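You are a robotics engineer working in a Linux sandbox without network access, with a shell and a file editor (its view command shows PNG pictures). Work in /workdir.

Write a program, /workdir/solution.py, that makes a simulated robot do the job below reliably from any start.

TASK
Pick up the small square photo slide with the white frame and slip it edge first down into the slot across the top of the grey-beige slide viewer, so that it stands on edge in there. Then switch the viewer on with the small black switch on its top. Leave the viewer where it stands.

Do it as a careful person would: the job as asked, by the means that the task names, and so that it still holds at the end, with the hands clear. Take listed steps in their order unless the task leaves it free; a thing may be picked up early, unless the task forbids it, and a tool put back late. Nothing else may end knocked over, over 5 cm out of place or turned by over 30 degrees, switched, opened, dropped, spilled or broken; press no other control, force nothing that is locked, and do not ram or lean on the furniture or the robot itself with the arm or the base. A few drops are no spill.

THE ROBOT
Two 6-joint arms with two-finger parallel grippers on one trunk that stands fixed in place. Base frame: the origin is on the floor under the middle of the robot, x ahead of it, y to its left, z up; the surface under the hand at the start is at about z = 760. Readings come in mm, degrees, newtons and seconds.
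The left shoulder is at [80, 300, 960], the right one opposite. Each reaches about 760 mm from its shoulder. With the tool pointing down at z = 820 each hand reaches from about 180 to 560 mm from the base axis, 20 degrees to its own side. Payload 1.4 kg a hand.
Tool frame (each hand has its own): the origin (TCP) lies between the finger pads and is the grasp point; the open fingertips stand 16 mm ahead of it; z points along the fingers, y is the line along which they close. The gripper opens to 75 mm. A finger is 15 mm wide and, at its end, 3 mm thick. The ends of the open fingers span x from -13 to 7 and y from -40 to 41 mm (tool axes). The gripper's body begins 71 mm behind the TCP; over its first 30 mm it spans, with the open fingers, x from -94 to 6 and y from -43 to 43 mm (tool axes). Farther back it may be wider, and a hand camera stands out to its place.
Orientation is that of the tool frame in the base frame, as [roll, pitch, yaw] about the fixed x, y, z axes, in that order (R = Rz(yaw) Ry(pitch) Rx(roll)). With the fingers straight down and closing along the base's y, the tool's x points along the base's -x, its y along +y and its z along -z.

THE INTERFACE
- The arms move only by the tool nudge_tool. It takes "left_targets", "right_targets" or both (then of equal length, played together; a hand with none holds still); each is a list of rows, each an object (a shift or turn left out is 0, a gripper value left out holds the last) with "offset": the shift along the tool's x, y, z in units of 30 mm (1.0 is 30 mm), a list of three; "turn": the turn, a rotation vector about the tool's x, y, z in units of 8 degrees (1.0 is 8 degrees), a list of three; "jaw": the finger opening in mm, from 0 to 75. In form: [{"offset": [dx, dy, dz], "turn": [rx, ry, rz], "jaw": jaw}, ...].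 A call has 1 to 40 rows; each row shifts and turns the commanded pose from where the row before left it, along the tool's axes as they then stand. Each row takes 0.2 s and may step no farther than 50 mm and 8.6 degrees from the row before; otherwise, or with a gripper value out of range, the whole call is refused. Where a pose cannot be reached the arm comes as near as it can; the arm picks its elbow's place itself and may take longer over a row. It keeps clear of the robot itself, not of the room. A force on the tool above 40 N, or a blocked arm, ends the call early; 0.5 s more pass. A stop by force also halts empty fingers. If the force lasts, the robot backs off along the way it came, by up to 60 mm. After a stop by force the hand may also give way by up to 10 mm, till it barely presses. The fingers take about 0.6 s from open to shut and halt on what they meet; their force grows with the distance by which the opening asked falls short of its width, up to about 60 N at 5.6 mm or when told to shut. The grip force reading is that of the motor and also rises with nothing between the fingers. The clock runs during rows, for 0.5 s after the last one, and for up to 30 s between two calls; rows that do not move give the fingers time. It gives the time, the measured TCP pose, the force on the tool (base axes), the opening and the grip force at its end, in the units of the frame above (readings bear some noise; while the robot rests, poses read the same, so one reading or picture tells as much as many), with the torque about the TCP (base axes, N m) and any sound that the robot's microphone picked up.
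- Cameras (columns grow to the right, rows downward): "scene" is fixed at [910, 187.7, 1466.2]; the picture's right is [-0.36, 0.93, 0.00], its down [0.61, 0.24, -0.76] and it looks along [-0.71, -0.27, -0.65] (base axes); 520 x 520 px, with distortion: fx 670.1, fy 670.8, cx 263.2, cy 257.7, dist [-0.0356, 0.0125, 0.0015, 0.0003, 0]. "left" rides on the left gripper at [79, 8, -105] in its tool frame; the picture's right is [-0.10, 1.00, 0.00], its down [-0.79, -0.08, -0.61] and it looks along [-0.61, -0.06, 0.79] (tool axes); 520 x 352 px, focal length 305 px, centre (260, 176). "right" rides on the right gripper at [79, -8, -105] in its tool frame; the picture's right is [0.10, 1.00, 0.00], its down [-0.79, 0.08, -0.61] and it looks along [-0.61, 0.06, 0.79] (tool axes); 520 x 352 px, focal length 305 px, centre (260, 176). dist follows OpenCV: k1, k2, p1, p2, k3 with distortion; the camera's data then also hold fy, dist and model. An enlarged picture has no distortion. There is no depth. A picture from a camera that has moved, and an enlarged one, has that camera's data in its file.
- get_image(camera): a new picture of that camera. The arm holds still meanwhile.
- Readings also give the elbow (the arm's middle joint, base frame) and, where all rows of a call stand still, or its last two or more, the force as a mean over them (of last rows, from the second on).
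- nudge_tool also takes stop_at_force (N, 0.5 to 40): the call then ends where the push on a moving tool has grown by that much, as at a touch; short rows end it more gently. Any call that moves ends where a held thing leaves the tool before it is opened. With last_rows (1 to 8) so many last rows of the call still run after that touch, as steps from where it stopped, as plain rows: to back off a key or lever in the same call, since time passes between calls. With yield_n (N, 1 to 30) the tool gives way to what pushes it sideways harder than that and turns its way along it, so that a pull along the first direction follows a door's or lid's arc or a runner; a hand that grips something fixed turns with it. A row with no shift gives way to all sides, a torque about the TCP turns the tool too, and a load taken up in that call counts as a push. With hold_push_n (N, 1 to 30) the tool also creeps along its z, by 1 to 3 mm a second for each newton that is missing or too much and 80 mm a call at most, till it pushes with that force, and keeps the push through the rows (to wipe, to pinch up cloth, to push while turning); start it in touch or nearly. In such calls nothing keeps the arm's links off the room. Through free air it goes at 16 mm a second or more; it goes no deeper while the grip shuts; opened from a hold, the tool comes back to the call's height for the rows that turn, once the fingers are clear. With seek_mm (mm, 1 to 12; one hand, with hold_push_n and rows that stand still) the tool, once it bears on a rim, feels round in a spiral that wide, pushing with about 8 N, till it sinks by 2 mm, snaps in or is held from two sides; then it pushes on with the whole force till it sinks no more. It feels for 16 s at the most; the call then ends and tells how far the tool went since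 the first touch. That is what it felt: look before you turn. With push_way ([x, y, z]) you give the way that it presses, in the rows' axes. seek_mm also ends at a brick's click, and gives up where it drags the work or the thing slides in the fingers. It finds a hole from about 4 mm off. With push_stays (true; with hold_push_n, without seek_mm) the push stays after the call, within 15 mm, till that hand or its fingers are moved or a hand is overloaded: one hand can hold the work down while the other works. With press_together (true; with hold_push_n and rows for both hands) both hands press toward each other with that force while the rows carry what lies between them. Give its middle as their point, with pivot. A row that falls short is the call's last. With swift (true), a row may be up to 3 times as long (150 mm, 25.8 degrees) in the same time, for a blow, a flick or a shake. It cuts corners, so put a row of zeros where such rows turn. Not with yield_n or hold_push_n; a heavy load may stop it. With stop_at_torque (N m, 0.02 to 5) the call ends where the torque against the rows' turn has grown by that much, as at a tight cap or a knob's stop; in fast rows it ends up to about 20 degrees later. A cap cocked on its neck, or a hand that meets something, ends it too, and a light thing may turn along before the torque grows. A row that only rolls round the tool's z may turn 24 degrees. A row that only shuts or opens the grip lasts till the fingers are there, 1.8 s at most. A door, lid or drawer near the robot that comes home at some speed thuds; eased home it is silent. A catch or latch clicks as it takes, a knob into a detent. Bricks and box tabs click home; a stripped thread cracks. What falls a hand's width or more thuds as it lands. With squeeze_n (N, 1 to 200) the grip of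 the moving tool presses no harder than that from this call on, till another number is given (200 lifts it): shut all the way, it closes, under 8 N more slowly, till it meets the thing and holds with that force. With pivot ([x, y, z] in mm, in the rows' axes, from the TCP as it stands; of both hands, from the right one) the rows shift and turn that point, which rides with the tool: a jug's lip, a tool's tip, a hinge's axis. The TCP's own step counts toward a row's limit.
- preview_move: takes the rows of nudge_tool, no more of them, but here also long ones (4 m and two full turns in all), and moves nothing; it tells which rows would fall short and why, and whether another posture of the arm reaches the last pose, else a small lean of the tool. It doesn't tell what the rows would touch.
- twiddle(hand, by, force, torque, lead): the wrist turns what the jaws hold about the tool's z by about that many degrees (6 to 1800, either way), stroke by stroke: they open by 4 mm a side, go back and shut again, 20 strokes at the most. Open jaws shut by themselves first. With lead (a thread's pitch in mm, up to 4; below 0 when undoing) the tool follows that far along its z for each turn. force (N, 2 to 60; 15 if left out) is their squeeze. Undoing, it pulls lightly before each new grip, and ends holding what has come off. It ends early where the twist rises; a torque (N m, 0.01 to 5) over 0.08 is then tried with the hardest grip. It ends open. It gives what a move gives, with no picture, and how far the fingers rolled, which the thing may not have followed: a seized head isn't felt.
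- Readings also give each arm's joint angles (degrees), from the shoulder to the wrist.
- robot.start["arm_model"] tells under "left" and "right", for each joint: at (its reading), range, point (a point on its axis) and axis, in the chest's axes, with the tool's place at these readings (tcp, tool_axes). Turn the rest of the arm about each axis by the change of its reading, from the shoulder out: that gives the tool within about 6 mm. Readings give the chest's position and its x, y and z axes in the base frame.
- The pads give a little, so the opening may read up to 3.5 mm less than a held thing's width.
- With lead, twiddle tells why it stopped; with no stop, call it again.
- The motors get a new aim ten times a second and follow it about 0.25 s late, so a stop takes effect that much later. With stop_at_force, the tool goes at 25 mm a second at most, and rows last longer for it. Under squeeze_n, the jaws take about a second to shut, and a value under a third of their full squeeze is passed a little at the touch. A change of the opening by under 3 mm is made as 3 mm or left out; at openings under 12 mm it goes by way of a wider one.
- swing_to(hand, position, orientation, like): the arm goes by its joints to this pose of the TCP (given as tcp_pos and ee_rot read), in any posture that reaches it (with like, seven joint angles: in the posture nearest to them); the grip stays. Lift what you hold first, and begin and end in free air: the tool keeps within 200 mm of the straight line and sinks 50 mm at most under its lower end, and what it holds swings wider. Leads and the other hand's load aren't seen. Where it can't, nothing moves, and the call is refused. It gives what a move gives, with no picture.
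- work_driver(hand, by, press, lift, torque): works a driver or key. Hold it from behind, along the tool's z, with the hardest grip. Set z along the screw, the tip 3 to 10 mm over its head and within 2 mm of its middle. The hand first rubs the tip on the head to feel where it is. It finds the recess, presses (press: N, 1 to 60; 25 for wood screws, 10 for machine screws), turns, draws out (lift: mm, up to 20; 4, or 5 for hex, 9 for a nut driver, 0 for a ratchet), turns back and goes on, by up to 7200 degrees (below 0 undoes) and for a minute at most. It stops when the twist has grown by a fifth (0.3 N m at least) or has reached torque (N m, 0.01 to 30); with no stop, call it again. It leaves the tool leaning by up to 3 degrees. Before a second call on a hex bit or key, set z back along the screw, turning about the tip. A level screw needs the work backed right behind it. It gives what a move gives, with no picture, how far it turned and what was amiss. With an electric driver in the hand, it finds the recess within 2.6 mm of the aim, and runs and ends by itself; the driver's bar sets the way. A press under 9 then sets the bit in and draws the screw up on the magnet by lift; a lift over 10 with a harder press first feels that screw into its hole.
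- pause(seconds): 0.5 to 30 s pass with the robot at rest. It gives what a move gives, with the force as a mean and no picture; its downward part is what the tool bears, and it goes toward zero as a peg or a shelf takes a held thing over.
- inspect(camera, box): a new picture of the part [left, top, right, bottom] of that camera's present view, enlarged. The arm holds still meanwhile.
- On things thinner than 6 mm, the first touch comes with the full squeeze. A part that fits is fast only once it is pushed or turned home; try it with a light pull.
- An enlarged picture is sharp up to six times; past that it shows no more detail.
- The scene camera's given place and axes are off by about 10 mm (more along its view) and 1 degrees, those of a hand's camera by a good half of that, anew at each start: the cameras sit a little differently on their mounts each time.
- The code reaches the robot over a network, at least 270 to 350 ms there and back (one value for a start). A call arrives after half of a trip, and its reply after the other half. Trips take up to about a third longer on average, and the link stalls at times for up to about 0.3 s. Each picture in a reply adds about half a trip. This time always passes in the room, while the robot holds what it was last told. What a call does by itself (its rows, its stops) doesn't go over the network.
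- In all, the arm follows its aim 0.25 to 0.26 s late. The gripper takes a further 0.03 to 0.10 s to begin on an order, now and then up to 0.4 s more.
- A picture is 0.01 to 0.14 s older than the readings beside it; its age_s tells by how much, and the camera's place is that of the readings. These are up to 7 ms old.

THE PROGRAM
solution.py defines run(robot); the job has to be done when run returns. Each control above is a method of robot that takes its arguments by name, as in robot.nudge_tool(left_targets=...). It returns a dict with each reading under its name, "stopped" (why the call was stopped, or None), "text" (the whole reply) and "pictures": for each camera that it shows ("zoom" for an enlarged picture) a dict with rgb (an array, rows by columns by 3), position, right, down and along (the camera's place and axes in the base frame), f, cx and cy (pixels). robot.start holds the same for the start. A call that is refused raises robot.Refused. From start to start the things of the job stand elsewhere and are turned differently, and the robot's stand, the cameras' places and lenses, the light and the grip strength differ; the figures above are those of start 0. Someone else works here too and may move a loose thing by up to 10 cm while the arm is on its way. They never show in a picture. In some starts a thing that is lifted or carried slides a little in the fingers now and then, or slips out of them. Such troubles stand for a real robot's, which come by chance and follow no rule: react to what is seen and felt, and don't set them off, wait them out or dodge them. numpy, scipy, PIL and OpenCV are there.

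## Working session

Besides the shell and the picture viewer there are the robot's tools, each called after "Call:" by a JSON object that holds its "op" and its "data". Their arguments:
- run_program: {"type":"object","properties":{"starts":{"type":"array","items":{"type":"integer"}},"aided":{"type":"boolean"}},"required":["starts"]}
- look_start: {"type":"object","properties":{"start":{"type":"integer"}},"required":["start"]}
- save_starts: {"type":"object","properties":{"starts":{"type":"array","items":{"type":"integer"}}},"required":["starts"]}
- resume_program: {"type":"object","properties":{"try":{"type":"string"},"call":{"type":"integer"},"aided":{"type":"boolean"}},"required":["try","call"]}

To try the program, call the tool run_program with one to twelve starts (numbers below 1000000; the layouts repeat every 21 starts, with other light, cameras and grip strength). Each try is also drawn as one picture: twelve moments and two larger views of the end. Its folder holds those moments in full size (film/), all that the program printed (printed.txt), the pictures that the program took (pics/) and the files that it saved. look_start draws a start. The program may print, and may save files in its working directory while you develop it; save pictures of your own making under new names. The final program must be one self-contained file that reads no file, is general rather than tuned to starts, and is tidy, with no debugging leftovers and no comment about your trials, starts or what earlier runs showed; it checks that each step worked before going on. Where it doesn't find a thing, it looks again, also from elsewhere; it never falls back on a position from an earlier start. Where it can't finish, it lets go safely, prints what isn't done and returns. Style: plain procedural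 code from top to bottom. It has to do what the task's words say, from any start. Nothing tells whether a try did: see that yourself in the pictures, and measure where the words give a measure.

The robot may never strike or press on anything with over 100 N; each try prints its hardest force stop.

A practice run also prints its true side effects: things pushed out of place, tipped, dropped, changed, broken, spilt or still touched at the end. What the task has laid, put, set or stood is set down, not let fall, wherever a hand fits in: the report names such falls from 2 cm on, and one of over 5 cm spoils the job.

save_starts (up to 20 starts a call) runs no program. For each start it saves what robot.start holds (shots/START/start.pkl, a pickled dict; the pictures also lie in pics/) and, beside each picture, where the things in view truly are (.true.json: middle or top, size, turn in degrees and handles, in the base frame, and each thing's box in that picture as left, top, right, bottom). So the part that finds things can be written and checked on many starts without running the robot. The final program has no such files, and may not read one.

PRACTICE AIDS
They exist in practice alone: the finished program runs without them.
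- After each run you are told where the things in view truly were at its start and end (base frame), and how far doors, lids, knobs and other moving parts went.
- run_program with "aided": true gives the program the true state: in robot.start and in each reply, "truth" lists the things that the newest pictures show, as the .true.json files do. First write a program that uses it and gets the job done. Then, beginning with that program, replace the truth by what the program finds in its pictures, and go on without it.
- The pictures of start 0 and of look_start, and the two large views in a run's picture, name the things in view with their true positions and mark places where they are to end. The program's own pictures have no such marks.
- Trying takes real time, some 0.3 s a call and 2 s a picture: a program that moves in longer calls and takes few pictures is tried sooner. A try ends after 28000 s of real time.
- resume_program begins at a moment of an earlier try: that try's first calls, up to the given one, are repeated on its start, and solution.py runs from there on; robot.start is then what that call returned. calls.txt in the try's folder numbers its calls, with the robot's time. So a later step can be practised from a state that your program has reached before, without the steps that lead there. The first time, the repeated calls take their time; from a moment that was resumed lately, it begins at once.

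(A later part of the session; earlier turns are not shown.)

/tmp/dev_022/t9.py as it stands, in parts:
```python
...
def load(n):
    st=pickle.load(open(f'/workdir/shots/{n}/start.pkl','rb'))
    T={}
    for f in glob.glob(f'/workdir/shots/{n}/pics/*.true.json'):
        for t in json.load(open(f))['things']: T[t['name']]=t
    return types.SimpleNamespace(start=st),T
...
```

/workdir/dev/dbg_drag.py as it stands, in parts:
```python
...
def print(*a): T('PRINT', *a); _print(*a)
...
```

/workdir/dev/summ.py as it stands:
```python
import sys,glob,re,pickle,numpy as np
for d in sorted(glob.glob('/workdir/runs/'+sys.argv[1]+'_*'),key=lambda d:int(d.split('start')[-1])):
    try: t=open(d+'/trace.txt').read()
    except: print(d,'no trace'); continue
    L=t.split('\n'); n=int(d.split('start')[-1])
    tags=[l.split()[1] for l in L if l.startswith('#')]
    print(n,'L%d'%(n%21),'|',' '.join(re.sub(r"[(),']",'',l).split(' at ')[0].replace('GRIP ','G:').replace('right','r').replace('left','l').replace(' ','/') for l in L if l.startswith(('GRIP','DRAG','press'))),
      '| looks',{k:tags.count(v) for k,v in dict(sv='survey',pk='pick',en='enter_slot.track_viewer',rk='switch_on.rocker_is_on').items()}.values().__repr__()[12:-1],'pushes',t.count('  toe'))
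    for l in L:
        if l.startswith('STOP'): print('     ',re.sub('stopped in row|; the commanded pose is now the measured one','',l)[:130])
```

Call:
{"op": "run_program", "data": {"starts": [66,67,68,69,70,71,73,74,75,76], "aided": true}}

```text
start 66: the program ran to its end; ended at 105 s after 74 calls; force stops 0; side effects: none; picture: runs/026_start66/film.png
truly, at the start (base frame, mm): photo slide middle [444.0, -229.0, 761.0], turned -96.0 degrees; slide viewer switch middle [469.0, 45.0, 849.0], turned to -0.0 degrees (shut 0.0, open 24.0); battery tester button middle [620.0, 330.0, 784.0], slid to -0.0 (shut 0.0, open 2.0); rechargeable battery middle [630.0, 270.0, 767.0], turned 90.0 degrees; rechargeable battery middle [630.0, 230.0, 767.0], turned -105.0 degrees; battery tester middle [640.0, 350.0, 773.0], turned -90.0 degrees; slide viewer middle [443.0, 20.0, 802.0], turned 90.0 degrees; coin middle [595.0, -496.0, 761.0], turned -30.0 degrees; counting money jar middle [705.0, -370.0, 830.0], turned -90.0 degrees; coin middle [585.0, -532.0, 761.0], turned -30.0 degrees; coin middle [629.0, -532.0, 761.0], turned -30.0 degrees; lever nutcracker middle [650.0, 630.0, 794.0], turned -90.0 degrees
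truly, at the end (base frame, mm): slide viewer switch middle [468.0, 45.0, 849.0], turned to 24.0 degrees (shut 0.0, open 24.0); tin of metal polish middle [410.0, -640.0, 771.0], turned -90.0 degrees; coin middle [590.0, -460.0, 761.0], turned -30.0 degrees; battery tester button middle [620.0, 330.0, 784.0], slid to -0.0 (shut 0.0, open 2.0); coin middle [595.0, -496.0, 761.0], turned -30.0 degrees; battery tester middle [640.0, 350.0, 773.0], turned -90.0 degrees; coin middle [630.0, -460.0, 761.0], turned -30.0 degrees; rechargeable battery middle [630.0, 270.0, 767.0], turned 90.0 degrees; coin middle [638.0, -496.0, 761.0], turned -30.0 degrees; rechargeable battery middle [630.0, 230.0, 767.0], turned -105.0 degrees; coin middle [671.0, -460.0, 761.0], turned -30.0 degrees; counting money jar middle [705.0, -370.0, 830.0], turned -90.0 degrees; slide viewer middle [444.0, 20.0, 802.0], turned 90.0 degrees; coin middle [680.0, -496.0, 761.0], turned -30.0 degrees
truly, parts that move: slide viewer switch turns from 0 (shut) to 24 (open) degrees: -0 at the start, -0 to 24 on the way, 24 at the end; battery tester button slides from 0 (shut) to 2 (open) mm: -0 at the start, -0 to -0 on the way, -0 at the end; money jar lid turns from 0 (shut) to 110 (open) degrees: -0 at the start, -0 to -0 on the way, -0 at the end; money jar zero button slides from 0 (shut) to 2 (open) mm: -0 at the start, -0 to -0 on the way, -0 at the end
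Done: the slide stands in the slot and the viewer is on.

start 67: the program ran to its end; ended at 132 s after 92 calls; force stops 0; side effects: none; picture: runs/026_start67/film.png
truly, at the start (base frame, mm): photo slide middle [384.0, -172.0, 761.0], turned 122.0 degrees; slide viewer slot top [421.0, 70.0, 782.0], turned 90.0 degrees; slide viewer switch middle [469.0, 95.0, 849.0], turned to -0.0 degrees (shut 0.0, open 24.0); coin middle [590.0, -410.0, 761.0], turned -30.0 degrees; slide viewer middle [443.0, 70.0, 802.0], turned 90.0 degrees; battery tester button middle [620.0, 380.0, 784.0], slid to -0.0 (shut 0.0, open 2.0); rechargeable battery middle [630.0, 320.0, 767.0], turned 90.0 degrees; rechargeable battery middle [630.0, 280.0, 767.0], turned -105.0 degrees; coin middle [630.0, -410.0, 761.0], turned -30.0 degrees; battery tester middle [640.0, 400.0, 773.0], turned -90.0 degrees; coin middle [585.0, -482.0, 761.0], turned -30.0 degrees; money jar lid middle [699.0, -320.0, 898.0], turned to -0.0 degrees (shut 0.0, open 110.0); counting money jar middle [705.0, -320.0, 830.0], turned -90.0 degrees; coin middle [671.0, -410.0, 761.0], turned -30.0 degrees; music box middle [630.0, -630.0, 795.0], turned -90.0 degrees
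truly, at the end (base frame, mm): photo slide middle [422.0, 67.0, 807.0], turned -180.0 degrees; slide viewer slot top [421.0, 70.0, 782.0], turned 90.0 degrees; slide viewer switch middle [467.0, 95.0, 849.0], turned to 24.0 degrees (shut 0.0, open 24.0); tin of metal polish middle [410.0, -590.0, 771.0], turned -90.0 degrees; coin middle [590.0, -410.0, 761.0], turned -30.0 degrees; coin middle [595.0, -446.0, 761.0], turned -30.0 degrees; coin middle [585.0, -482.0, 761.0], turned -30.0 degrees; battery tester button middle [620.0, 380.0, 784.0], slid to -0.0 (shut 0.0, open 2.0); slide viewer middle [443.0, 70.0, 802.0], turned 90.0 degrees; coin middle [630.0, -410.0, 761.0], turned -30.0 degrees; rechargeable battery middle [630.0, 320.0, 767.0], turned 90.0 degrees; battery tester middle [640.0, 400.0, 773.0], turned -90.0 degrees; rechargeable battery middle [630.0, 280.0, 767.0], turned -105.0 degrees; coin middle [638.0, -446.0, 761.0], turned -30.0 degrees; coin middle [629.0, -482.0, 761.0], turned -30.0 degrees; money jar lid middle [699.0, -320.0, 898.0], turned to -0.0 degrees (shut 0.0, open 110.0)
truly, parts that move: slide viewer switch turns from 0 (shut) to 24 (open) degrees: -0 at the start, -0 to 24 on the way, 24 at the end; battery tester button slides from 0 (shut) to 2 (open) mm: -0 at the start, -0 to -0 on the way, -0 at the end; money jar lid turns from 0 (shut) to 110 (open) degrees: -0 at the start, -0 to -0 on the way, -0 at the end; lantern crank turns from 0 (shut) to 360 (open) degrees: 0 at the start, 0 to 0 on the way, 0 at the end; money jar zero button slides from 0 (shut) to 2 (open) mm: -0 at the start, -0 to -0 on the way, -0 at the end
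Looking again: the slide is not where it was
Looking again: the switch's outline is not seen
Done: the slide stands in the slot and the viewer is on.

start 68: the program ran to its end; ended at 178 s after 122 calls; force stops 0; side effects: none; picture: runs/026_start68/film.png
truly, at the start (base frame, mm): photo slide middle [506.0, -199.0, 761.0], turned 56.0 degrees; slide viewer slot top [471.0, 20.0, 782.0], turned 90.0 degrees; slide viewer switch middle [519.0, 45.0, 849.0], turned to -0.0 degrees (shut 0.0, open 24.0); rechargeable battery middle [680.0, 270.0, 767.0], turned 90.0 degrees; slide viewer middle [493.0, 20.0, 802.0], turned 90.0 degrees; rechargeable battery middle [680.0, 230.0, 767.0], turned -105.0 degrees; coin middle [640.0, -460.0, 761.0], turned -30.0 degrees; battery tester middle [690.0, 350.0, 773.0], turned -90.0 degrees; coin middle [645.0, -496.0, 761.0], turned -30.0 degrees; coin middle [680.0, -460.0, 761.0], turned -30.0 degrees; coin middle [635.0, -532.0, 761.0], turned -30.0 degrees; money jar lid middle [749.0, -370.0, 898.0], turned to -0.0 degrees (shut 0.0, open 110.0); tin of metal polish middle [460.0, -640.0, 771.0], turned -90.0 degrees; counting money jar middle [755.0, -370.0, 830.0], turned -90.0 degrees; coin middle [688.0, -496.0, 761.0], turned -30.0 degrees; coin middle [721.0, -460.0, 761.0], turned -30.0 degrees
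truly, at the end (base frame, mm): photo slide middle [473.0, 20.0, 807.0], turned -179.0 degrees; slide viewer slot top [471.0, 20.0, 782.0], turned 90.0 degrees; slide viewer switch middle [517.0, 45.0, 849.0], turned to 24.0 degrees (shut 0.0, open 24.0); tin of metal polish middle [460.0, -640.0, 771.0], turned -90.0 degrees; coin middle [640.0, -460.0, 761.0], turned -30.0 degrees; coin middle [645.0, -496.0, 761.0], turned -30.0 degrees; coin middle [635.0, -532.0, 761.0], turned -30.0 degrees; battery tester middle [690.0, 350.0, 773.0], turned -90.0 degrees; coin middle [680.0, -460.0, 761.0], turned -30.0 degrees; rechargeable battery middle [680.0, 270.0, 767.0], turned 90.0 degrees; slide viewer middle [493.0, 20.0, 802.0], turned 90.0 degrees; coin middle [688.0, -496.0, 761.0], turned -30.0 degrees; rechargeable battery middle [680.0, 230.0, 767.0], turned -105.0 degrees; coin middle [679.0, -532.0, 761.0], turned -30.0 degrees; money jar lid middle [749.0, -370.0, 898.0], turned to -0.0 degrees (shut 0.0, open 110.0)
truly, parts that move: slide viewer switch turns from 0 (shut) to 24 (open) degrees: -0 at the start, -0 to 24 on the way, 24 at the end; money jar lid turns from 0 (shut) to 110 (open) degrees: -0 at the start, -0 to -0 on the way, -0 at the end; battery tester button slides from 0 (shut) to 2 (open) mm: -0 at the start, -0 to -0 on the way, -0 at the end
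Looking again: the fingers did not come down beside the slide
Done: the slide stands in the slot and the viewer is on.

start 69: the program ran to its end; ended at 106 s after 72 calls; force stops 0; side effects: none; picture: runs/026_start69/film.png
truly, at the start (base frame, mm): photo slide middle [378.0, -96.0, 761.0], turned 138.0 degrees; slide viewer slot top [471.0, 70.0, 782.0], turned 90.0 degrees; slide viewer switch middle [519.0, 95.0, 849.0], turned to -0.0 degrees (shut 0.0, open 24.0); slide viewer middle [493.0, 70.0, 802.0], turned 90.0 degrees; coin middle [640.0, -410.0, 761.0], turned -30.0 degrees; battery tester button middle [670.0, 380.0, 784.0], slid to -0.0 (shut 0.0, open 2.0); rechargeable battery middle [680.0, 320.0, 767.0], turned 90.0 degrees; rechargeable battery middle [680.0, 280.0, 767.0], turned -105.0 degrees; coin middle [645.0, -446.0, 761.0], turned -30.0 degrees; tin of metal polish middle [460.0, -590.0, 771.0], turned -90.0 degrees; coin middle [635.0, -482.0, 761.0], turned -30.0 degrees; battery tester middle [690.0, 400.0, 773.0], turned -90.0 degrees; coin middle [680.0, -410.0, 761.0], turned -30.0 degrees; coin middle [688.0, -446.0, 761.0], turned -30.0 degrees; money jar lid middle [749.0, -320.0, 898.0], turned to -0.0 degrees (shut 0.0, open 110.0); coin middle [679.0, -482.0, 761.0], turned -30.0 degrees
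truly, at the end (base frame, mm): photo slide middle [471.0, 71.0, 807.0], turned 0.0 degrees; slide viewer slot top [471.0, 70.0, 782.0], turned 90.0 degrees; slide viewer switch middle [517.0, 95.0, 849.0], turned to 24.0 degrees (shut 0.0, open 24.0); tin of metal polish middle [460.0, -590.0, 771.0], turned -90.0 degrees; coin middle [640.0, -410.0, 761.0], turned -30.0 degrees; coin middle [635.0, -482.0, 761.0], turned -30.0 degrees; coin middle [645.0, -446.0, 761.0], turned -30.0 degrees; slide viewer middle [493.0, 70.0, 802.0], turned 90.0 degrees; battery tester button middle [670.0, 380.0, 784.0], slid to -0.0 (shut 0.0, open 2.0); felt polishing block middle [470.0, -720.0, 789.0], turned -90.0 degrees; coin middle [680.0, -410.0, 761.0], turned -30.0 degrees; rechargeable battery middle [680.0, 320.0, 767.0], turned 90.0 degrees; battery tester middle [690.0, 400.0, 773.0], turned -90.0 degrees; rechargeable battery middle [680.0, 280.0, 767.0], turned -105.0 degrees; coin middle [679.0, -482.0, 761.0], turned -30.0 degrees; coin middle [688.0, -446.0, 761.0], turned -30.0 degrees
truly, parts that move: slide viewer switch turns from 0 (shut) to 24 (open) degrees: -0 at the start, -0 to 24 on the way, 24 at the end; battery tester button slides from 0 (shut) to 2 (open) mm: -0 at the start, -0 to -0 on the way, -0 at the end; money jar lid turns from 0 (shut) to 110 (open) degrees: -0 at the start, -0 to -0 on the way, -0 at the end; money jar zero button slides from 0 (shut) to 2 (open) mm: -0 at the start, -0 to -0 on the way, -0 at the end
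Done: the slide stands in the slot and the viewer is on.

start 70: the program ran to its end; ended at 173 s after 116 calls; force stops 0; side effects: none; picture: runs/026_start70/film.png
truly, at the start (base frame, mm): photo slide middle [525.0, -153.0, 761.0], turned -54.0 degrees; slide viewer slot top [521.0, 20.0, 782.0], turned 90.0 degrees; slide viewer switch middle [569.0, 45.0, 849.0], turned to -0.0 degrees (shut 0.0, open 24.0); slide viewer middle [543.0, 20.0, 802.0], turned 90.0 degrees; coin middle [690.0, -460.0, 761.0], turned -30.0 degrees; rechargeable battery middle [730.0, 270.0, 767.0], turned 90.0 degrees; rechargeable battery middle [730.0, 230.0, 767.0], turned -105.0 degrees; battery tester middle [740.0, 350.0, 773.0], turned -90.0 degrees; tin of metal polish middle [510.0, -640.0, 771.0], turned -90.0 degrees; coin middle [695.0, -496.0, 761.0], turned -30.0 degrees; coin middle [730.0, -460.0, 761.0], turned -30.0 degrees; coin middle [685.0, -532.0, 761.0], turned -30.0 degrees; money jar lid middle [799.0, -370.0, 898.0], turned to -0.0 degrees (shut 0.0, open 110.0); coin middle [738.0, -496.0, 761.0], turned -30.0 degrees; counting money jar middle [805.0, -370.0, 830.0], turned -90.0 degrees; coin middle [729.0, -532.0, 761.0], turned -30.0 degrees
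truly, at the end (base frame, mm): photo slide middle [522.0, 17.0, 807.0], turned 0.0 degrees; slide viewer slot top [521.0, 20.0, 782.0], turned 90.0 degrees; slide viewer switch middle [568.0, 45.0, 849.0], turned to 24.0 degrees (shut 0.0, open 24.0); tin of metal polish middle [510.0, -640.0, 771.0], turned -90.0 degrees; coin middle [690.0, -460.0, 761.0], turned -30.0 degrees; coin middle [695.0, -496.0, 761.0], turned -30.0 degrees
truly, parts that move: slide viewer switch turns from 0 (shut) to 24 (open) degrees: -0 at the start, -0 to 24 on the way, 24 at the end; money jar lid turns from 0 (shut) to 110 (open) degrees: -0 at the start, -0 to -0 on the way, -0 at the end; money jar zero button slides from 0 (shut) to 2 (open) mm: -0 at the start, -0 to -0 on the way, -0 at the end; battery tester button slides from 0 (shut) to 2 (open) mm: -0 at the start, -0 to -0 on the way, -0 at the end
Done: the slide stands in the slot and the viewer is on.

start 71: the program ran to its end; ended at 98 s after 68 calls; force stops 0; side effects: none; picture: runs/026_start71/film.png
truly, at the start (base frame, mm): photo slide middle [328.0, -35.0, 761.0], turned -34.0 degrees; slide viewer slot top [421.0, 20.0, 782.0], turned 90.0 degrees; slide viewer switch middle [469.0, 45.0, 849.0], turned to -0.0 degrees (shut 0.0, open 24.0); battery tester button middle [620.0, 330.0, 784.0], slid to -0.0 (shut 0.0, open 2.0); rechargeable battery middle [630.0, 270.0, 767.0], turned 90.0 degrees; rechargeable battery middle [630.0, 230.0, 767.0], turned -105.0 degrees; battery tester middle [640.0, 350.0, 773.0], turned -90.0 degrees; coin middle [590.0, -460.0, 761.0], turned -30.0 degrees; slide viewer middle [443.0, 20.0, 802.0], turned 90.0 degrees; coin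 middle [595.0, -496.0, 761.0], turned -30.0 degrees; coin middle [630.0, -460.0, 761.0], turned -30.0 degrees; money jar lid middle [699.0, -370.0, 898.0], turned to -0.0 degrees (shut 0.0, open 110.0); counting money jar middle [705.0, -370.0, 830.0], turned -90.0 degrees; coin middle [585.0, -532.0, 761.0], turned -30.0 degrees; coin middle [671.0, -460.0, 761.0], turned -30.0 degrees; money jar zero button middle [730.0, -370.0, 909.0], slid to -0.0 (shut 0.0, open 2.0)
truly, at the end (base frame, mm): photo slide middle [423.0, 21.0, 807.0], turned 1.0 degrees; slide viewer switch middle [468.0, 45.0, 849.0], turned to 24.0 degrees (shut 0.0, open 24.0); tin of metal polish middle [410.0, -640.0, 771.0], turned -90.0 degrees; coin middle [590.0, -460.0, 761.0], turned -30.0 degrees; battery tester button middle [620.0, 330.0, 784.0], slid to -0.0 (shut 0.0, open 2.0); coin middle [595.0, -496.0, 761.0], turned -30.0 degrees; coin middle [585.0, -532.0, 761.0], turned -30.0 degrees; battery tester middle [640.0, 350.0, 773.0], turned -90.0 degrees; coin middle [630.0, -460.0, 761.0], turned -30.0 degrees; rechargeable battery middle [630.0, 270.0, 767.0], turned 90.0 degrees; coin middle [638.0, -496.0, 761.0], turned -30.0 degrees; rechargeable battery middle [630.0, 230.0, 767.0], turned -105.0 degrees; coin middle [629.0, -532.0, 761.0], turned -30.0 degrees; money jar lid middle [699.0, -370.0, 898.0], turned to -0.0 degrees (shut 0.0, open 110.0); slide viewer middle [444.0, 20.0, 802.0], turned 90.0 degrees; coin middle [671.0, -460.0, 761.0], turned -30.0 degrees
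truly, parts that move: slide viewer switch turns from 0 (shut) to 24 (open) degrees: -0 at the start, -0 to 24 on the way, 24 at the end; battery tester button slides from 0 (shut) to 2 (open) mm: -0 at the start, -0 to -0 on the way, -0 at the end; money jar lid turns from 0 (shut) to 110 (open) degrees: -0 at the start, -0 to -0 on the way, -0 at the end; money jar zero button slides from 0 (shut) to 2 (open) mm: -0 at the start, -0 to -0 on the way, -0 at the end
Done: the slide stands in the slot and the viewer is on.

start 73: the program ran to its end; ended at 158 s after 106 calls; force stops 0; side effects: none; picture: runs/026_start73/film.png
truly, at the start (base frame, mm): photo slide middle [373.0, -151.0, 761.0], turned 86.0 degrees; slide viewer slot top [471.0, 20.0, 782.0], turned 90.0 degrees; slide viewer switch middle [519.0, 45.0, 849.0], turned to -0.0 degrees (shut 0.0, open 24.0); battery tester button middle [670.0, 330.0, 784.0], slid to -0.0 (shut 0.0, open 2.0); rechargeable battery middle [680.0, 270.0, 767.0], turned 90.0 degrees; slide viewer middle [493.0, 20.0, 802.0], turned 90.0 degrees; rechargeable battery middle [680.0, 230.0, 767.0], turned -105.0 degrees; coin middle [640.0, -460.0, 761.0], turned -30.0 degrees; battery tester middle [690.0, 350.0, 773.0], turned -90.0 degrees; coin middle [645.0, -496.0, 761.0], turned -30.0 degrees; coin middle [680.0, -460.0, 761.0], turned -30.0 degrees; coin middle [635.0, -532.0, 761.0], turned -30.0 degrees; money jar lid middle [749.0, -370.0, 898.0], turned to -0.0 degrees (shut 0.0, open 110.0); tin of metal polish middle [460.0, -640.0, 771.0], turned -90.0 degrees; counting money jar middle [755.0, -370.0, 830.0], turned -90.0 degrees; coin middle [688.0, -496.0, 761.0], turned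 -30.0 degrees
truly, at the end (base frame, mm): photo slide middle [474.0, 19.0, 807.0], turned -180.0 degrees; slide viewer slot top [473.0, 22.0, 782.0], turned 90.0 degrees; slide viewer switch middle [520.0, 47.0, 849.0], turned to 24.0 degrees (shut 0.0, open 24.0); tin of metal polish middle [460.0, -640.0, 771.0], turned -90.0 degrees; coin middle [640.0, -460.0, 761.0], turned -30.0 degrees; battery tester button middle [670.0, 330.0, 784.0], slid to -0.0 (shut 0.0, open 2.0); coin middle [645.0, -496.0, 761.0], turned -30.0 degrees; coin middle [635.0, -532.0, 761.0], turned -30.0 degrees; battery tester middle [690.0, 350.0, 773.0], turned -90.0 degrees; coin middle [680.0, -460.0, 761.0], turned -30.0 degrees; rechargeable battery middle [680.0, 270.0, 767.0], turned 90.0 degrees; slide viewer middle [496.0, 22.0, 802.0], turned 90.0 degrees; coin middle [688.0, -496.0, 761.0], turned -30.0 degrees; rechargeable battery middle [680.0, 230.0, 767.0], turned -105.0 degrees; coin middle [679.0, -532.0, 761.0], turned -30.0 degrees
truly, parts that move: slide viewer switch turns from 0 (shut) to 24 (open) degrees: -0 at the start, -0 to 24 on the way, 24 at the end; battery tester button slides from 0 (shut) to 2 (open) mm: -0 at the start, -0 to -0 on the way, -0 at the end; money jar lid turns from 0 (shut) to 110 (open) degrees: -0 at the start, -0 to -0 on the way, -0 at the end
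Looking again: the slide is not where it was
Looking again: the fingers did not come down beside the slide
Done: the slide stands in the slot and the viewer is on.

start 74: the program ran to its end; ended at 182 s after 124 calls; force stops 0; side effects: none; picture: runs/026_start74/film.png
truly, at the start (base frame, mm): photo slide middle [570.0, -67.0, 761.0], turned -106.0 degrees; slide viewer slot top [471.0, 70.0, 782.0], turned 90.0 degrees; slide viewer switch middle [519.0, 95.0, 849.0], turned to -0.0 degrees (shut 0.0, open 24.0); slide viewer middle [493.0, 70.0, 802.0], turned 90.0 degrees; coin middle [640.0, -410.0, 761.0], turned -30.0 degrees; battery tester button middle [670.0, 380.0, 784.0], slid to -0.0 (shut 0.0, open 2.0); rechargeable battery middle [680.0, 280.0, 767.0], turned -105.0 degrees; rechargeable battery middle [680.0, 320.0, 767.0], turned 90.0 degrees; coin middle [645.0, -446.0, 761.0], turned -30.0 degrees; tin of metal polish middle [460.0, -590.0, 771.0], turned -90.0 degrees; coin middle [635.0, -482.0, 761.0], turned -30.0 degrees; coin middle [680.0, -410.0, 761.0], turned -30.0 degrees; battery tester middle [690.0, 400.0, 773.0], turned -90.0 degrees; coin middle [688.0, -446.0, 761.0], turned -30.0 degrees; money jar lid middle [749.0, -320.0, 898.0], turned to -0.0 degrees (shut 0.0, open 110.0); coin middle [679.0, -482.0, 761.0], turned -30.0 degrees
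truly, at the end (base frame, mm): slide viewer slot top [471.0, 70.0, 782.0], turned 90.0 degrees; slide viewer switch middle [517.0, 95.0, 849.0], turned to 24.0 degrees (shut 0.0, open 24.0); tin of metal polish middle [460.0, -590.0, 771.0], turned -90.0 degrees; coin middle [640.0, -410.0, 761.0], turned -30.0 degrees; slide viewer middle [493.0, 70.0, 802.0], turned 90.0 degrees; coin middle [635.0, -482.0, 761.0], turned -30.0 degrees; coin middle [645.0, -446.0, 761.0], turned -30.0 degrees; battery tester button middle [670.0, 380.0, 784.0], slid to -0.0 (shut 0.0, open 2.0); rechargeable battery middle [680.0, 320.0, 767.0], turned 90.0 degrees; coin middle [680.0, -410.0, 761.0], turned -30.0 degrees; battery tester middle [690.0, 400.0, 773.0], turned -90.0 degrees; rechargeable battery middle [680.0, 280.0, 767.0], turned -105.0 degrees; coin middle [679.0, -482.0, 761.0], turned -30.0 degrees; coin middle [688.0, -446.0, 761.0], turned -30.0 degrees; lantern crank middle [480.0, 760.0, 794.0], turned to 0.0 degrees (shut 0.0, open 360.0)
truly, parts that move: slide viewer switch turns from 0 (shut) to 24 (open) degrees: -0 at the start, -0 to 24 on the way, 24 at the end; battery tester button slides from 0 (shut) to 2 (open) mm: -0 at the start, -0 to -0 on the way, -0 at the end; money jar lid turns from 0 (shut) to 110 (open) degrees: -0 at the start, -0 to -0 on the way, -0 at the end; money jar zero button slides from 0 (shut) to 2 (open) mm: -0 at the start, -0 to -0 on the way, -0 at the end; lantern crank turns from 0 (shut) to 360 (open) degrees: 0 at the start, 0 to 0 on the way, 0 at the end
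Done: the slide stands in the slot and the viewer is on.

start 75: the program ran to its end; ended at 103 s after 75 calls; force stops 0; side effects: none; picture: runs/026_start75/film.png
truly, at the start (base frame, mm): photo slide middle [516.0, -213.0, 761.0], turned -83.0 degrees; slide viewer switch middle [519.0, -5.0, 849.0], turned to -0.0 degrees (shut 0.0, open 24.0); battery tester button middle [670.0, 280.0, 784.0], slid to -0.0 (shut 0.0, open 2.0); slide viewer middle [493.0, -30.0, 802.0], turned 90.0 degrees; battery tester middle [690.0, 300.0, 773.0], turned -90.0 degrees; rechargeable battery middle [680.0, 220.0, 767.0], turned 90.0 degrees; rechargeable battery middle [680.0, 180.0, 767.0], turned -105.0 degrees; coin middle [640.0, -510.0, 761.0], turned -30.0 degrees; coin middle [645.0, -546.0, 761.0], turned -30.0 degrees; money jar lid middle [749.0, -420.0, 898.0], turned to -0.0 degrees (shut 0.0, open 110.0); coin middle [680.0, -510.0, 761.0], turned -30.0 degrees; counting money jar middle [755.0, -420.0, 830.0], turned -90.0 degrees; coin middle [635.0, -582.0, 761.0], turned -30.0 degrees; coin middle [688.0, -546.0, 761.0], turned -30.0 degrees; money jar zero button middle [780.0, -420.0, 909.0], slid to -0.0 (shut 0.0, open 2.0); coin middle [721.0, -510.0, 761.0], turned -30.0 degrees
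truly, at the end (base frame, mm): photo slide middle [472.0, -31.0, 807.0], turned 0.0 degrees; slide viewer slot top [471.0, -30.0, 782.0], turned 90.0 degrees; slide viewer switch middle [517.0, -5.0, 849.0], turned to 24.0 degrees (shut 0.0, open 24.0); tin of metal polish middle [460.0, -690.0, 771.0], turned -90.0 degrees; coin middle [640.0, -510.0, 761.0], turned -30.0 degrees; battery tester button middle [670.0, 280.0, 784.0], slid to -0.0 (shut 0.0, open 2.0); coin middle [645.0, -546.0, 761.0], turned -30.0 degrees; slide viewer middle [493.0, -30.0, 802.0], turned 90.0 degrees; battery tester middle [690.0, 300.0, 773.0], turned -90.0 degrees; coin middle [635.0, -582.0, 761.0], turned -30.0 degrees; coin middle [680.0, -510.0, 761.0], turned -30.0 degrees; rechargeable battery middle [680.0, 220.0, 767.0], turned 90.0 degrees
truly, parts that move: slide viewer switch turns from 0 (shut) to 24 (open) degrees: -0 at the start, -0 to 24 on the way, 24 at the end; battery tester button slides from 0 (shut) to 2 (open) mm: -0 at the start, -0 to -0 on the way, -0 at the end; money jar lid turns from 0 (shut) to 110 (open) degrees: -0 at the start, -0 to -0 on the way, -0 at the end; money jar zero button slides from 0 (shut) to 2 (open) mm: -0 at the start, -0 to -0 on the way, -0 at the end
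Done: the slide stands in the slot and the viewer is on.

start 76: the program ran to its end; ended at 150 s after 101 calls; force stops 0; side effects: none; picture: runs/026_start76/film.png
truly, at the start (base frame, mm): photo slide middle [515.0, -133.0, 761.0], turned 155.0 degrees; slide viewer slot top [421.0, 20.0, 782.0], turned 90.0 degrees; slide viewer switch middle [469.0, 45.0, 849.0], turned to -0.0 degrees (shut 0.0, open 24.0); battery tester button middle [620.0, 330.0, 784.0], slid to -0.0 (shut 0.0, open 2.0); rechargeable battery middle [630.0, 270.0, 767.0], turned 90.0 degrees; rechargeable battery middle [630.0, 230.0, 767.0], turned -105.0 degrees; battery tester middle [640.0, 350.0, 773.0], turned -90.0 degrees; coin middle [590.0, -460.0, 761.0], turned -30.0 degrees; slide viewer middle [443.0, 20.0, 802.0], turned 90.0 degrees; coin middle [595.0, -496.0, 761.0], turned -30.0 degrees; coin middle [630.0, -460.0, 761.0], turned -30.0 degrees; money jar lid middle [699.0, -370.0, 898.0], turned to -0.0 degrees (shut 0.0, open 110.0); counting money jar middle [705.0, -370.0, 830.0], turned -90.0 degrees; coin middle [585.0, -532.0, 761.0], turned -30.0 degrees; coin middle [638.0, -496.0, 761.0], turned -30.0 degrees; money jar zero button middle [730.0, -370.0, 909.0], slid to -0.0 (shut 0.0, open 2.0)
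truly, at the end (base frame, mm): photo slide middle [422.0, 21.0, 807.0], turned -90.0 degrees; slide viewer slot top [421.0, 20.0, 782.0], turned 90.0 degrees; slide viewer switch middle [467.0, 45.0, 849.0], turned to 24.0 degrees (shut 0.0, open 24.0); tin of metal polish middle [410.0, -640.0, 771.0], turned -90.0 degrees; coin middle [590.0, -460.0, 761.0], turned -30.0 degrees; battery tester button middle [620.0, 330.0, 784.0], slid to -0.0 (shut 0.0, open 2.0); coin middle [595.0, -496.0, 761.0], turned -30.0 degrees; coin middle [585.0, -532.0, 761.0], turned -30.0 degrees; battery tester middle [640.0, 350.0, 773.0], turned -90.0 degrees; coin middle [630.0, -460.0, 761.0], turned -30.0 degrees; rechargeable battery middle [630.0, 270.0, 767.0], turned 90.0 degrees; coin middle [638.0, -496.0, 761.0], turned -30.0 degrees; coin middle [629.0, -532.0, 761.0], turned -30.0 degrees; money jar lid middle [699.0, -370.0, 898.0], turned to -0.0 degrees (shut 0.0, open 110.0); rechargeable battery middle [630.0, 230.0, 767.0], turned -105.0 degrees; coin middle [671.0, -460.0, 761.0], turned -30.0 degrees
truly, parts that move: slide viewer switch turns from 0 (shut) to 24 (open) degrees: -0 at the start, -0 to 24 on the way, 24 at the end; battery tester button slides from 0 (shut) to 2 (open) mm: -0 at the start, -0 to -0 on the way, -0 at the end; money jar lid turns from 0 (shut) to 110 (open) degrees: -0 at the start, -0 to -0 on the way, -0 at the end; money jar zero button slides from 0 (shut) to 2 (open) mm: -0 at the start, -0 to -0 on the way, -0 at the end
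Done: the slide stands in the slot and the viewer is on.
```

```bash
cd /workdir && python3 dev/summ.py 026; for s in 66 74; do grep -E "stands_in_slot|rocker_is_on" -A1 runs/026_start$s/trace.txt | cut -c1-170 | tail -12; done; echo; echo == 68; grep -n -B22 "did not come down" runs/026_start68/trace.txt | cut -c1-200; echo == 73;  grep -n -B22 "did not come down" runs/026_start73/trace.txt | cut -c1-200
```

```text
66 L3 | G:r/87/30 press/l/-17 | looks [3, 4, 3, 3] pushes 12
67 L4 | G:r/121/30 G:r/119/30 press/l/-17 | looks [4, 8, 3, 5] pushes 11
68 L5 | G:r/143/0 G:r/110/30 G:r/110/30 press/l/-17 | looks [4, 17, 4, 3] pushes 9
69 L6 | G:r/320/30 press/l/-17 | looks [1, 4, 3, 3] pushes 8
70 L7 | G:r/126/0 G:r/95/30 press/l/-32 | looks [2, 10, 3, 4] pushes 15
71 L8 | G:r/323/30 press/l/-17 | looks [2, 4, 3, 3] pushes 9
73 L10 | G:r/85/30 G:r/267/30 G:r/86/30 press/l/-17 | looks [3, 15, 3, 4] pushes 11
74 L11 | G:r/252/-30 G:r/95/30 press/l/-17 | looks [4, 8, 5, 5] pushes 16
75 L12 | G:r/97/30 press/r/-22 | looks [1, 5, 3, 3] pushes 13
76 L13 | G:r/153/-10 G:r/110/30 press/l/-17 | looks [4, 8, 3, 3] pushes 12
#20 stands_in_slot t 71.9 tcp [344.7  21.3 921. ] jaw 75.0 S [422.0, 22.0, 807.0] 89 V [444.0, 20.0, 802.0]
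      [1.0, 0.61] True [-1.5 -1.7 -2.1  0.4  7.  -0.6]
--
#22 switch_on.rocker_is_on t 84.1 tcp [466.5  54.3 899.7] jaw 0.0 S [422.0, 22.0, 807.0] 89 V [444.0, 20.0, 802.0]
      ring [51.4 21.2  0.8]
--
#23 switch_on.rocker_is_on t 85.8 tcp [463.9  50.2 888.5] jaw 0.0 S [422.0, 22.0, 807.0] 89 V [444.0, 20.0, 802.0]
      ring [51.9 22.8  0.8]
--
#24 switch_on.rocker_is_on t 100.9 tcp [465.8  46.1 894.9] jaw 0.0 S [422.0, 22.0, 807.0] 90 V [444.0, 20.0, 802.0]
      ring [51.4 27.2  1.2]
--
#35 switch_on.rocker_is_on t 150.3 tcp [514.5  91.2 893.8] jaw 0.0 S [471.0, 68.0, 807.0] 90 V [493.0, 70.0, 802.0]
      ring [51.8 23.8  0.8]
--
#36 switch_on.rocker_is_on t 154.2 tcp [518.   88.9 893.4] jaw 0.0 S [471.0, 68.0, 807.0] 90 V [493.0, 70.0, 802.0]
      ring [51.1 24.5  0.8]
--
#37 switch_on.rocker_is_on t 156.9 tcp [515.   89.8 892.6] jaw 0.0 S [471.0, 68.0, 807.0] 90 V [493.0, 70.0, 802.0]
      ring [52.  24.6  0.8]
--
#38 switch_on.rocker_is_on t 177.8 tcp [520.5  87.6 895.5] jaw 0.0 S [471.0, 68.0, 807.0] 90 V [493.0, 70.0, 802.0]
      ring [49.6 25.9  1.2]

== 68
18-      [0.48, 1.0] held change [ 0.1  0.3  0.5  0.1 -0.3  0.2] raw [ 0.5  0.1 -0.3]
19-#8 pick.check_hold t 38.0 tcp [ 498.4 -191.1  873.7] jaw 49.1 S [505.0, -199.0, 858.0] 1 V [493.0, 20.0, 802.0]
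20-      [0.47, 1.0] held change [ 0.   0.   0.  -0.1  0.  -0. ] raw [ 0.  -0.1  0. ]
21-#9 lay_down.check_hold t 42.3 tcp [ 426.  -173.6  818.4] jaw 49.1 S [435.0, -175.0, 803.0] 1 V [493.0, 20.0, 802.0]
22-      [0.48, 1.0] held change [-0.1  0.  -0.  -0.  -0.1  0.1] raw [-0.  -0.  -0.1]
23-#10 survey t 59.8 tcp [330.9  14.3 928.7] jaw 75.0 S [436.0, -174.0, 761.0] 0 V [493.0, 20.0, 802.0]
24-      [0.87, 0.88, 0.47, 0.54, 0.54] [471.3  23.6 764.5] -2.6 tilt [-1.8  1.4] trust 1.0 
25-GRIP ('right', 110, 30) at [ 428.8 -168.4]
26-#11 pick t 64.6 tcp [ 432.9 -183.9  887.1] jaw 67.0 S [436.0, -174.0, 761.0] 0 V [493.0, 20.0, 802.0]
27-      [1.0, 1.0, 0.45] [ 434.7 -180.8  758.6] -69.7 tilt [-1.7  1.5] trust 0.0 
28-#12 pick t 67.9 tcp [ 439.8 -193.6  805.5] jaw 67.0 S [436.0, -174.0, 761.0] 0 V [493.0, 20.0, 802.0]
29-      [1.0, 1.0, 1.0] [ 435.2 -176.7  758.5] -69.7 tilt [-0.8  1.2] trust 0.3  tips [-1.2  1.5 30.1 -0.6  1.5 30.2]
30-#13 pick t 71.0 tcp [ 441.  -191.2  781.5] jaw 67.0 S [436.0, -174.0, 761.0] 0 V [493.0, 20.0, 802.0]
31-      [1.0, 1.0, 1.0] [ 435.4 -173.8  759.3] -69.5 tilt [-0.2  0.8] trust 0.5  tips [-1.9  0.6  5.8 -1.9  0.6  4.9]
32-#14 pick t 73.1 tcp [ 442.4 -190.7  777.1] jaw 67.0 S [436.0, -174.0, 761.0] 0 V [493.0, 20.0, 802.0]
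33-      [1.0, 1.0, 1.0] [ 435.6 -173.6  758.7] -69.4 tilt [0.1 0.4] trust 0.5  tips [-2.1 -0.9  2.6 -2.1 -1.   0.4]
34-#15 pick t 75.0 tcp [ 443.2 -190.5  776.6] jaw 67.0 S [436.0, -174.0, 761.0] 0 V [493.0, 20.0, 802.0]
35-      [1.0, 1.0, 1.0] [ 436.4 -173.2  758.2] -69.2 tilt [0.1 0.2] trust 0.5  tips [-2.4 -0.9  2.9 -2.1 -0.9  0.3]
36-#16 pick t 76.8 tcp [ 443.2 -190.7  776.2] jaw 67.0 S [436.0, -174.0, 761.0] 0 V [493.0, 20.0, 802.0]
37-      [1.0, 1.0, 1.0] [ 436.3 -173.   757.8] -69.3 tilt [0.1 0.2] trust 0.5  tips [-3.  -0.9  2.8 -2.1 -0.9  0.2]
38-#17 pick t 78.7 tcp [ 443.2 -191.   775.6] jaw 67.0 S [436.0, -174.0, 761.0] 0 V [493.0, 20.0, 802.0]
39-      [1.0, 1.0, 1.0] [ 436.1 -172.9  757.3] -69.2 tilt [0.4 0.2] trust 0.5  tips [-3.6 -0.9  2.8 -2.1 -0.9  0.2]
40:PRINT Looking again: the fingers did not come down beside the slide
== 73
7-      [1.0, 1.0, 1.0] [ 374.3 -151.1  758.5] -94.6 tilt [ 0.4 -0.5] trust 0.0 
8-#2 pick t 20.0 tcp [ 372.2 -167.9  805.8] jaw 66.1 S [394.0, -205.0, 761.0] 0 V [493.0, 20.0, 802.0]
9-PRINT Looking again: the slide is not where it was
10-#3 survey t 27.8 tcp [330.4  16.  930.7] jaw 75.1 S [394.0, -205.0, 761.0] 0 V [493.0, 20.0, 802.0]
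11-      [0.85, 0.85, 0.49, 0.62, 0.49] [473.4  20.8 761.9] -1.8 tilt [ 0.5 -0.4] trust 1.0 
12-GRIP ('right', 267, 30) at [ 392.4 -197.2]
13-#4 pick t 34.1 tcp [ 393.2 -180.5  880.5] jaw 66.1 S [394.0, -205.0, 761.0] 0 V [493.0, 20.0, 802.0]
14-      [1.0, 1.0, 0.55] [ 395.6 -207.3  764.4] 82.5 tilt [ 0.5 -0.4] trust 0.1 
15-#5 pick t 37.1 tcp [ 396.9 -191.7  812.7] jaw 66.1 S [394.0, -205.0, 761.0] 0 V [493.0, 20.0, 802.0]
16-      [1.0, 1.0, 1.0] [ 394.1 -205.   763.4] 82.4 tilt [ 0.7 -0.4] trust 0.2  tips [ 3.1  0.8 32.8  2.3  0.8 32.1]
17-#6 pick t 39.0 tcp [ 396.2 -188.9  787.6] jaw 66.1 S [394.0, -205.0, 761.0] 0 V [493.0, 20.0, 802.0]
18-      [1.0, 1.0, 1.0, 1.0] [ 393.2 -202.3  763.3] 82.8 tilt [ 1.3 -0.6] trust 0.4  tips [2.1 1.4 7.3 2.4 1.4 7.6]
19-#7 pick t 43.7 tcp [ 395.8 -186.1  786.9] jaw 66.1 S [394.0, -205.0, 761.0] 0 V [493.0, 20.0, 802.0]
20-      [1.0, 1.0, 1.0] [ 393.7 -201.9  763.8] 82.7 tilt [ 1.8 -0.8] trust 0.4  tips [-0.   0.2  5.9  0.2  0.2  6.5]
21-#8 pick t 45.6 tcp [ 395.4 -185.5  785.3] jaw 66.1 S [394.0, -205.0, 761.0] 0 V [493.0, 20.0, 802.0]
22-      [1.0, 1.0, 1.0] [ 393.1 -202.2  763. ] 82.7 tilt [ 1.7 -0.9] trust 0.4  tips [-0.9  0.3  5.2 -0.9  0.3  5.8]
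23-#9 pick t 47.5 tcp [ 399.5 -183.   780.6] jaw 66.1 S [394.0, -205.0, 761.0] 0 V [496.0, 22.0, 802.0]
24-      [0.95, 0.95, 0.95] [ 392.9 -202.4  762.6] 82.7 tilt [ 1.9 -0.8] trust 0.4  tips [-4.5  4.7  0.2 -4.4  4.6  2.2]
25-#10 pick t 49.7 tcp [ 400.2 -183.5  780.8] jaw 65.9 S [394.0, -205.0, 761.0] 0 V [496.0, 22.0, 802.0]
26-      [1.0, 1.0, 1.0] [ 393.1 -203.7  762.4] 82.3 tilt [ 2.  -0.7] trust 0.5  tips [-4.3  5.3 -0.2 -6.1  5.2  3.3]
27-#11 pick t 51.8 tcp [ 399.6 -184.   781.4] jaw 65.7 S [394.0, -205.0, 761.0] 0 V [496.0, 22.0, 802.0]
28-      [1.0, 1.0, 1.0] [ 393.1 -204.2  762.1] 82.1 tilt [ 1.9 -0.8] trust 0.5  tips [-4.3  5.2 -0.  -6.6  5.   5.1]
29:PRINT Looking again: the fingers did not come down beside the slide
```

```bash
cd /workdir && ls runs/026_start73/film; python3 - <<'EOF'
import pickle,numpy as np
np.set_printoptions(precision=1,suppress=True,linewidth=200)
M,model=pickle.load(open('runs/026_start73/moves.pkl','rb'))
for i,m in enumerate(M[:40]): print(i,m[0],m[1],m[2],m[3]-m[2],m[4])
for k,v in model['right'].items(): print(k,np.array(v))
EOF
```

```text
00_0s.png
01_17s.png
02_28s.png
03_46s.png
04_59s.png
05_71s.png
06_83s.png
07_96s.png
08_107s.png
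09_128s.png
10_142s.png
11_158s.png
0 right  [ 0.2 29.  90.5 60.6 90.3 -0.4] [ 0.  -0.6  0.4 -0.2 -0.   0. ] [-4.9  0.6 -0.1]
1 left  [-0.3 29.  90.4 60.8 90.3 -0.2] [ 0.  -0.7  0.8 -0.6  0.1  0. ] [-3.8  0.2 -0.2]
2 left  [-15.9   5.8 109.2  64.8  89.6 -15.8] [ 0.6  0.5 -0.4 -0.3  0.6  0.5] [ 3.9 -0.2  0.3]
3 right survey [47.5 35.  69.7 70.2 96.2 47. ] [ 0.1 -0.6  0.1  0.  -0.2 -0.1] [-7. -7. -3.]
4 right pick [  2.4  14.1 123.1  38.9  60.2  98.8] [ 0.3  0.6 -0.5  0.5  0.5 -0.3] [ 2.1  0.3 -0.6]
5 right pick [  2.1  27.2 127.8  22.   60.1  98.3] [ 0.2 -0.7 -0.2  0.6  0.5  0.5] [-2.4  0.3  2.9]
6 right recover [  2.1  15.3 122.4  37.8  60.1  98.3] [ 0.1  0.4  0.7 -0.3  0.3  0.2] [-0.1  0.2 -3.3]
7 right survey [47.6 35.8 68.3 71.4 96.3 46.8] [-0.1 -0.5  0.2 -0.  -0.1  0.3] [-2.1 -2.6 -1.4]
8 right pick [ 35.1  44.4  78.5  78.2 113.4 -48.1] [ 0.1 -0.4 -0.7  0.2 -0.6  0.4] [0.4 1.6 1.9]
9 right pick [ 32.9  52.5  81.1  68.5 112.4 -45.8] [ 0.2 -0.4 -0.8  0.9  0.2 -0.1] [-3.  -1.9  2.1]
10 right pick [ 33.5  55.5  81.6  64.7 112.3 -44.7] [-0.1 -0.7 -0.3  0.4  0.3 -0.2] [-1.6 -1.1  1.9]
11 right pick [ 34.1  56.5  80.   65.9 113.  -44.2] [-0.3 -0.5 -0.2 -0.  -0.3 -0. ] [-4.3 -3.4  1.5]
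12 right pick [ 34.2  55.6  80.5  66.1 113.2 -44.3] [-0.3  0.3 -0.8 -0.1 -0.4  0.1] [ 0.  -0.7 -0.2]
13 right pick [ 34.2  55.3  80.8  66.3 113.2 -44.4] [-0.4  0.6 -1.1 -0.2 -0.4  0.2] [ 2.7  1.6 -0.8]
14 right pick [ 34.3  55.1  81.1  66.4 113.2 -44.5] [-0.4  0.5 -0.8 -0.4 -0.4  0.3] [ 6.1  4.  -3.3]
15 right pick [ 34.3  57.4  81.2  65.  113.2 -44.5] [-0.3 -1.6 -0.8  0.6 -0.4  0.2] [-0.8 -1.7  3.8]
16 right pick [ 34.1  58.4  81.6  63.5 113.2 -44.5] [-0.1 -2.5 -1.   0.2 -0.4  0.3] [-1.3 -1.6  5.3]
17 right pick [ 34.   56.8  84.2  61.5 113.3 -44.6] [ 0.5 -1.7 -1.9  0.5  1.  -0.1] [5.5 5.6 5.2]
18 right pick [ 33.9  56.1  87.1  59.2 113.3 -44.6] [ 0.7 -2.7 -2.2  0.1  1.3 -0.1] [5.6 6.4 8.2]
19 right recover [ 33.9  46.2  81.5  74.3 113.3 -44.6] [ 0.1  0.9  0.4 -0.3  0.5 -0.2] [-1.3 -0.1 -1.1]
20 right survey [47.4 34.3 68.6 71.3 94.8 47.2] [-0.1  1.   0.3  0.2  0.3 -0.2] [-1.9 -2.4 -2.7]
21 right pick [ -6.   19.1 114.9  46.6  60.3  88.1] [ 0.2  0.7 -0.6  0.6  0.5 -0.3] [ 4.6  0.  -1.8]
22 right pick [ -7.6  30.1 122.5  28.   60.   91.1] [ 0.3 -0.8 -0.3  0.6  0.2 -0.1] [-0.9 -0.7  2.9]
23 right pick [ -7.8  34.9 122.7  23.2  60.7  90.8] [ 0.3 -0.5 -0.2  0.4 -0.3  0.2] [-2.2  1.4  2.7]
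24 right pick [ -7.8  33.9 122.5  23.3  60.7  90.6] [ 0.2  0.5 -0.1  0.2 -0.3  0.1] [ 0.7 -0.1 -0.9]
25 right pick [ -7.7  33.6 122.5  23.5  60.6  90.6] [ 0.1  0.7  0.1 -0.1 -0.2  0.3] [ 2.8  0.1 -2.3]
26 right pick [ -7.4  36.3 122.8  21.6  60.6  90.7] [-0.  -1.1  0.   0.4 -0.2  0.2] [-3.4 -0.5  4. ]
27 right pick [ -7.3  37.  123.2  20.4  60.6  90.8] [-0.1 -1.8 -0.4  1.5 -0.2  0.1] [-1.5 -1.5  7.5]
28 right pick [ -7.3  37.  123.2  20.4  60.6  90.8] [-0.3 -1.3 -0.1  1.3 -1.3  0.2] [-2.5 -0.8  5.3]
29 right pick [ -7.3  33.2 122.5  23.4  60.6  90.8] [-0.2  0.6  0.3 -0.1 -0.6  0.2] [ 0.6 -0.4 -4.2]
30 right pick [ -7.3  18.9 117.2  42.9  60.6  90.8] [-0.2  0.4  0.4  0.1 -0.6  0.2] [-1.  -0.4 -3.2]
31 right present [ 32.7  16.2 108.4  23.  111.   28.1] [-0.2  0.4  0.3  0.8 -0.6  0.3] [-2.4 -2.5 -1.9]
32 right present [ 46.7  35.6  78.4  39.4 117.6  41.4] [-0.3 -0.9  0.8 -0.2 -0.5 -0.2] [-6.3 -8.5 -2.2]
33 right present [ 51.6  31.  105.8  -1.4 133.3  34.6] [-0.2 -0.3 -0.6  0.9 -0.3  0.7] [1.2 2.1 1.1]
34 right enter_slot [ 50.2  33.2 108.3 -10.4 131.8  31.1] [ 0.2 -0.8 -0.3  0.9  0.1  0.3] [ 2.1  3.4 -0.4]
35 right enter_slot [ 50.1  33.5 107.9 -10.4 132.3  31.4] [ 0.2 -0.7  0.3  0.7 -0.2  0.1] [-4.1 -5.5  0.3]
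36 right enter_slot [ 50.1  33.5 107.4 -10.3 132.4  31.6] [ 0.2 -0.8  0.4  0.5 -0.3  0. ] [-4.3 -5.5  0.9]
37 right enter_slot [ 49.5  34.6 107.  -10.8 132.1  31.7] [ 0.2 -1.   0.5  0.3 -0.  -0. ] [-2.7 -0.8  2. ]
38 right enter_slot [ 49.5  34.7 107.  -10.6 132.   31.7] [ 0.2 -1.   0.8 -0.3  0.1 -0.1] [-1.1 -0.6  1.1]
39 right enter_slot [ 50.1  37.1 106.2 -11.2 133.4  32.9] [-0.2 -0.8  0.6  0.2 -0.6 -0.2] [-2.7 -3.7 -0.8]
at [ 0.3 26.8  0.  93.3 59.8 90.3 -0.3]
range [[-148.  173.]
 [ -88.  118.]
 [   0.    0.]
 [   2.  175.]
 [ -88.   88.]
 [   2.  178.]
 [-118.  118.]]
point [[  60.  -300.   -40.9]
 [  80.  -299.9    0. ]
 [  80.  -299.9    0. ]
 [ 199.1 -299.3  235.6]
 [ 441.2 -298.   164.7]
 [ 480.8 -297.8   90.8]
 [ 441.3 -298.2   55.4]]
axis [[ 0.  0.  1.]
 [-0.  1.  0.]
 [ 0.  0.  0.]
 [-0.  1.  0.]
 [-0.  1.  0.]
 [-1. -0. -0.]
 [ 0. -0. -1.]]
slides [False False False False False False False]
tcp [ 397.5 -299.4  -75.6]
tool_axes [[-1. -0. -0.]
 [-0.  1. -0.]
 [ 0. -0. -1.]]
```

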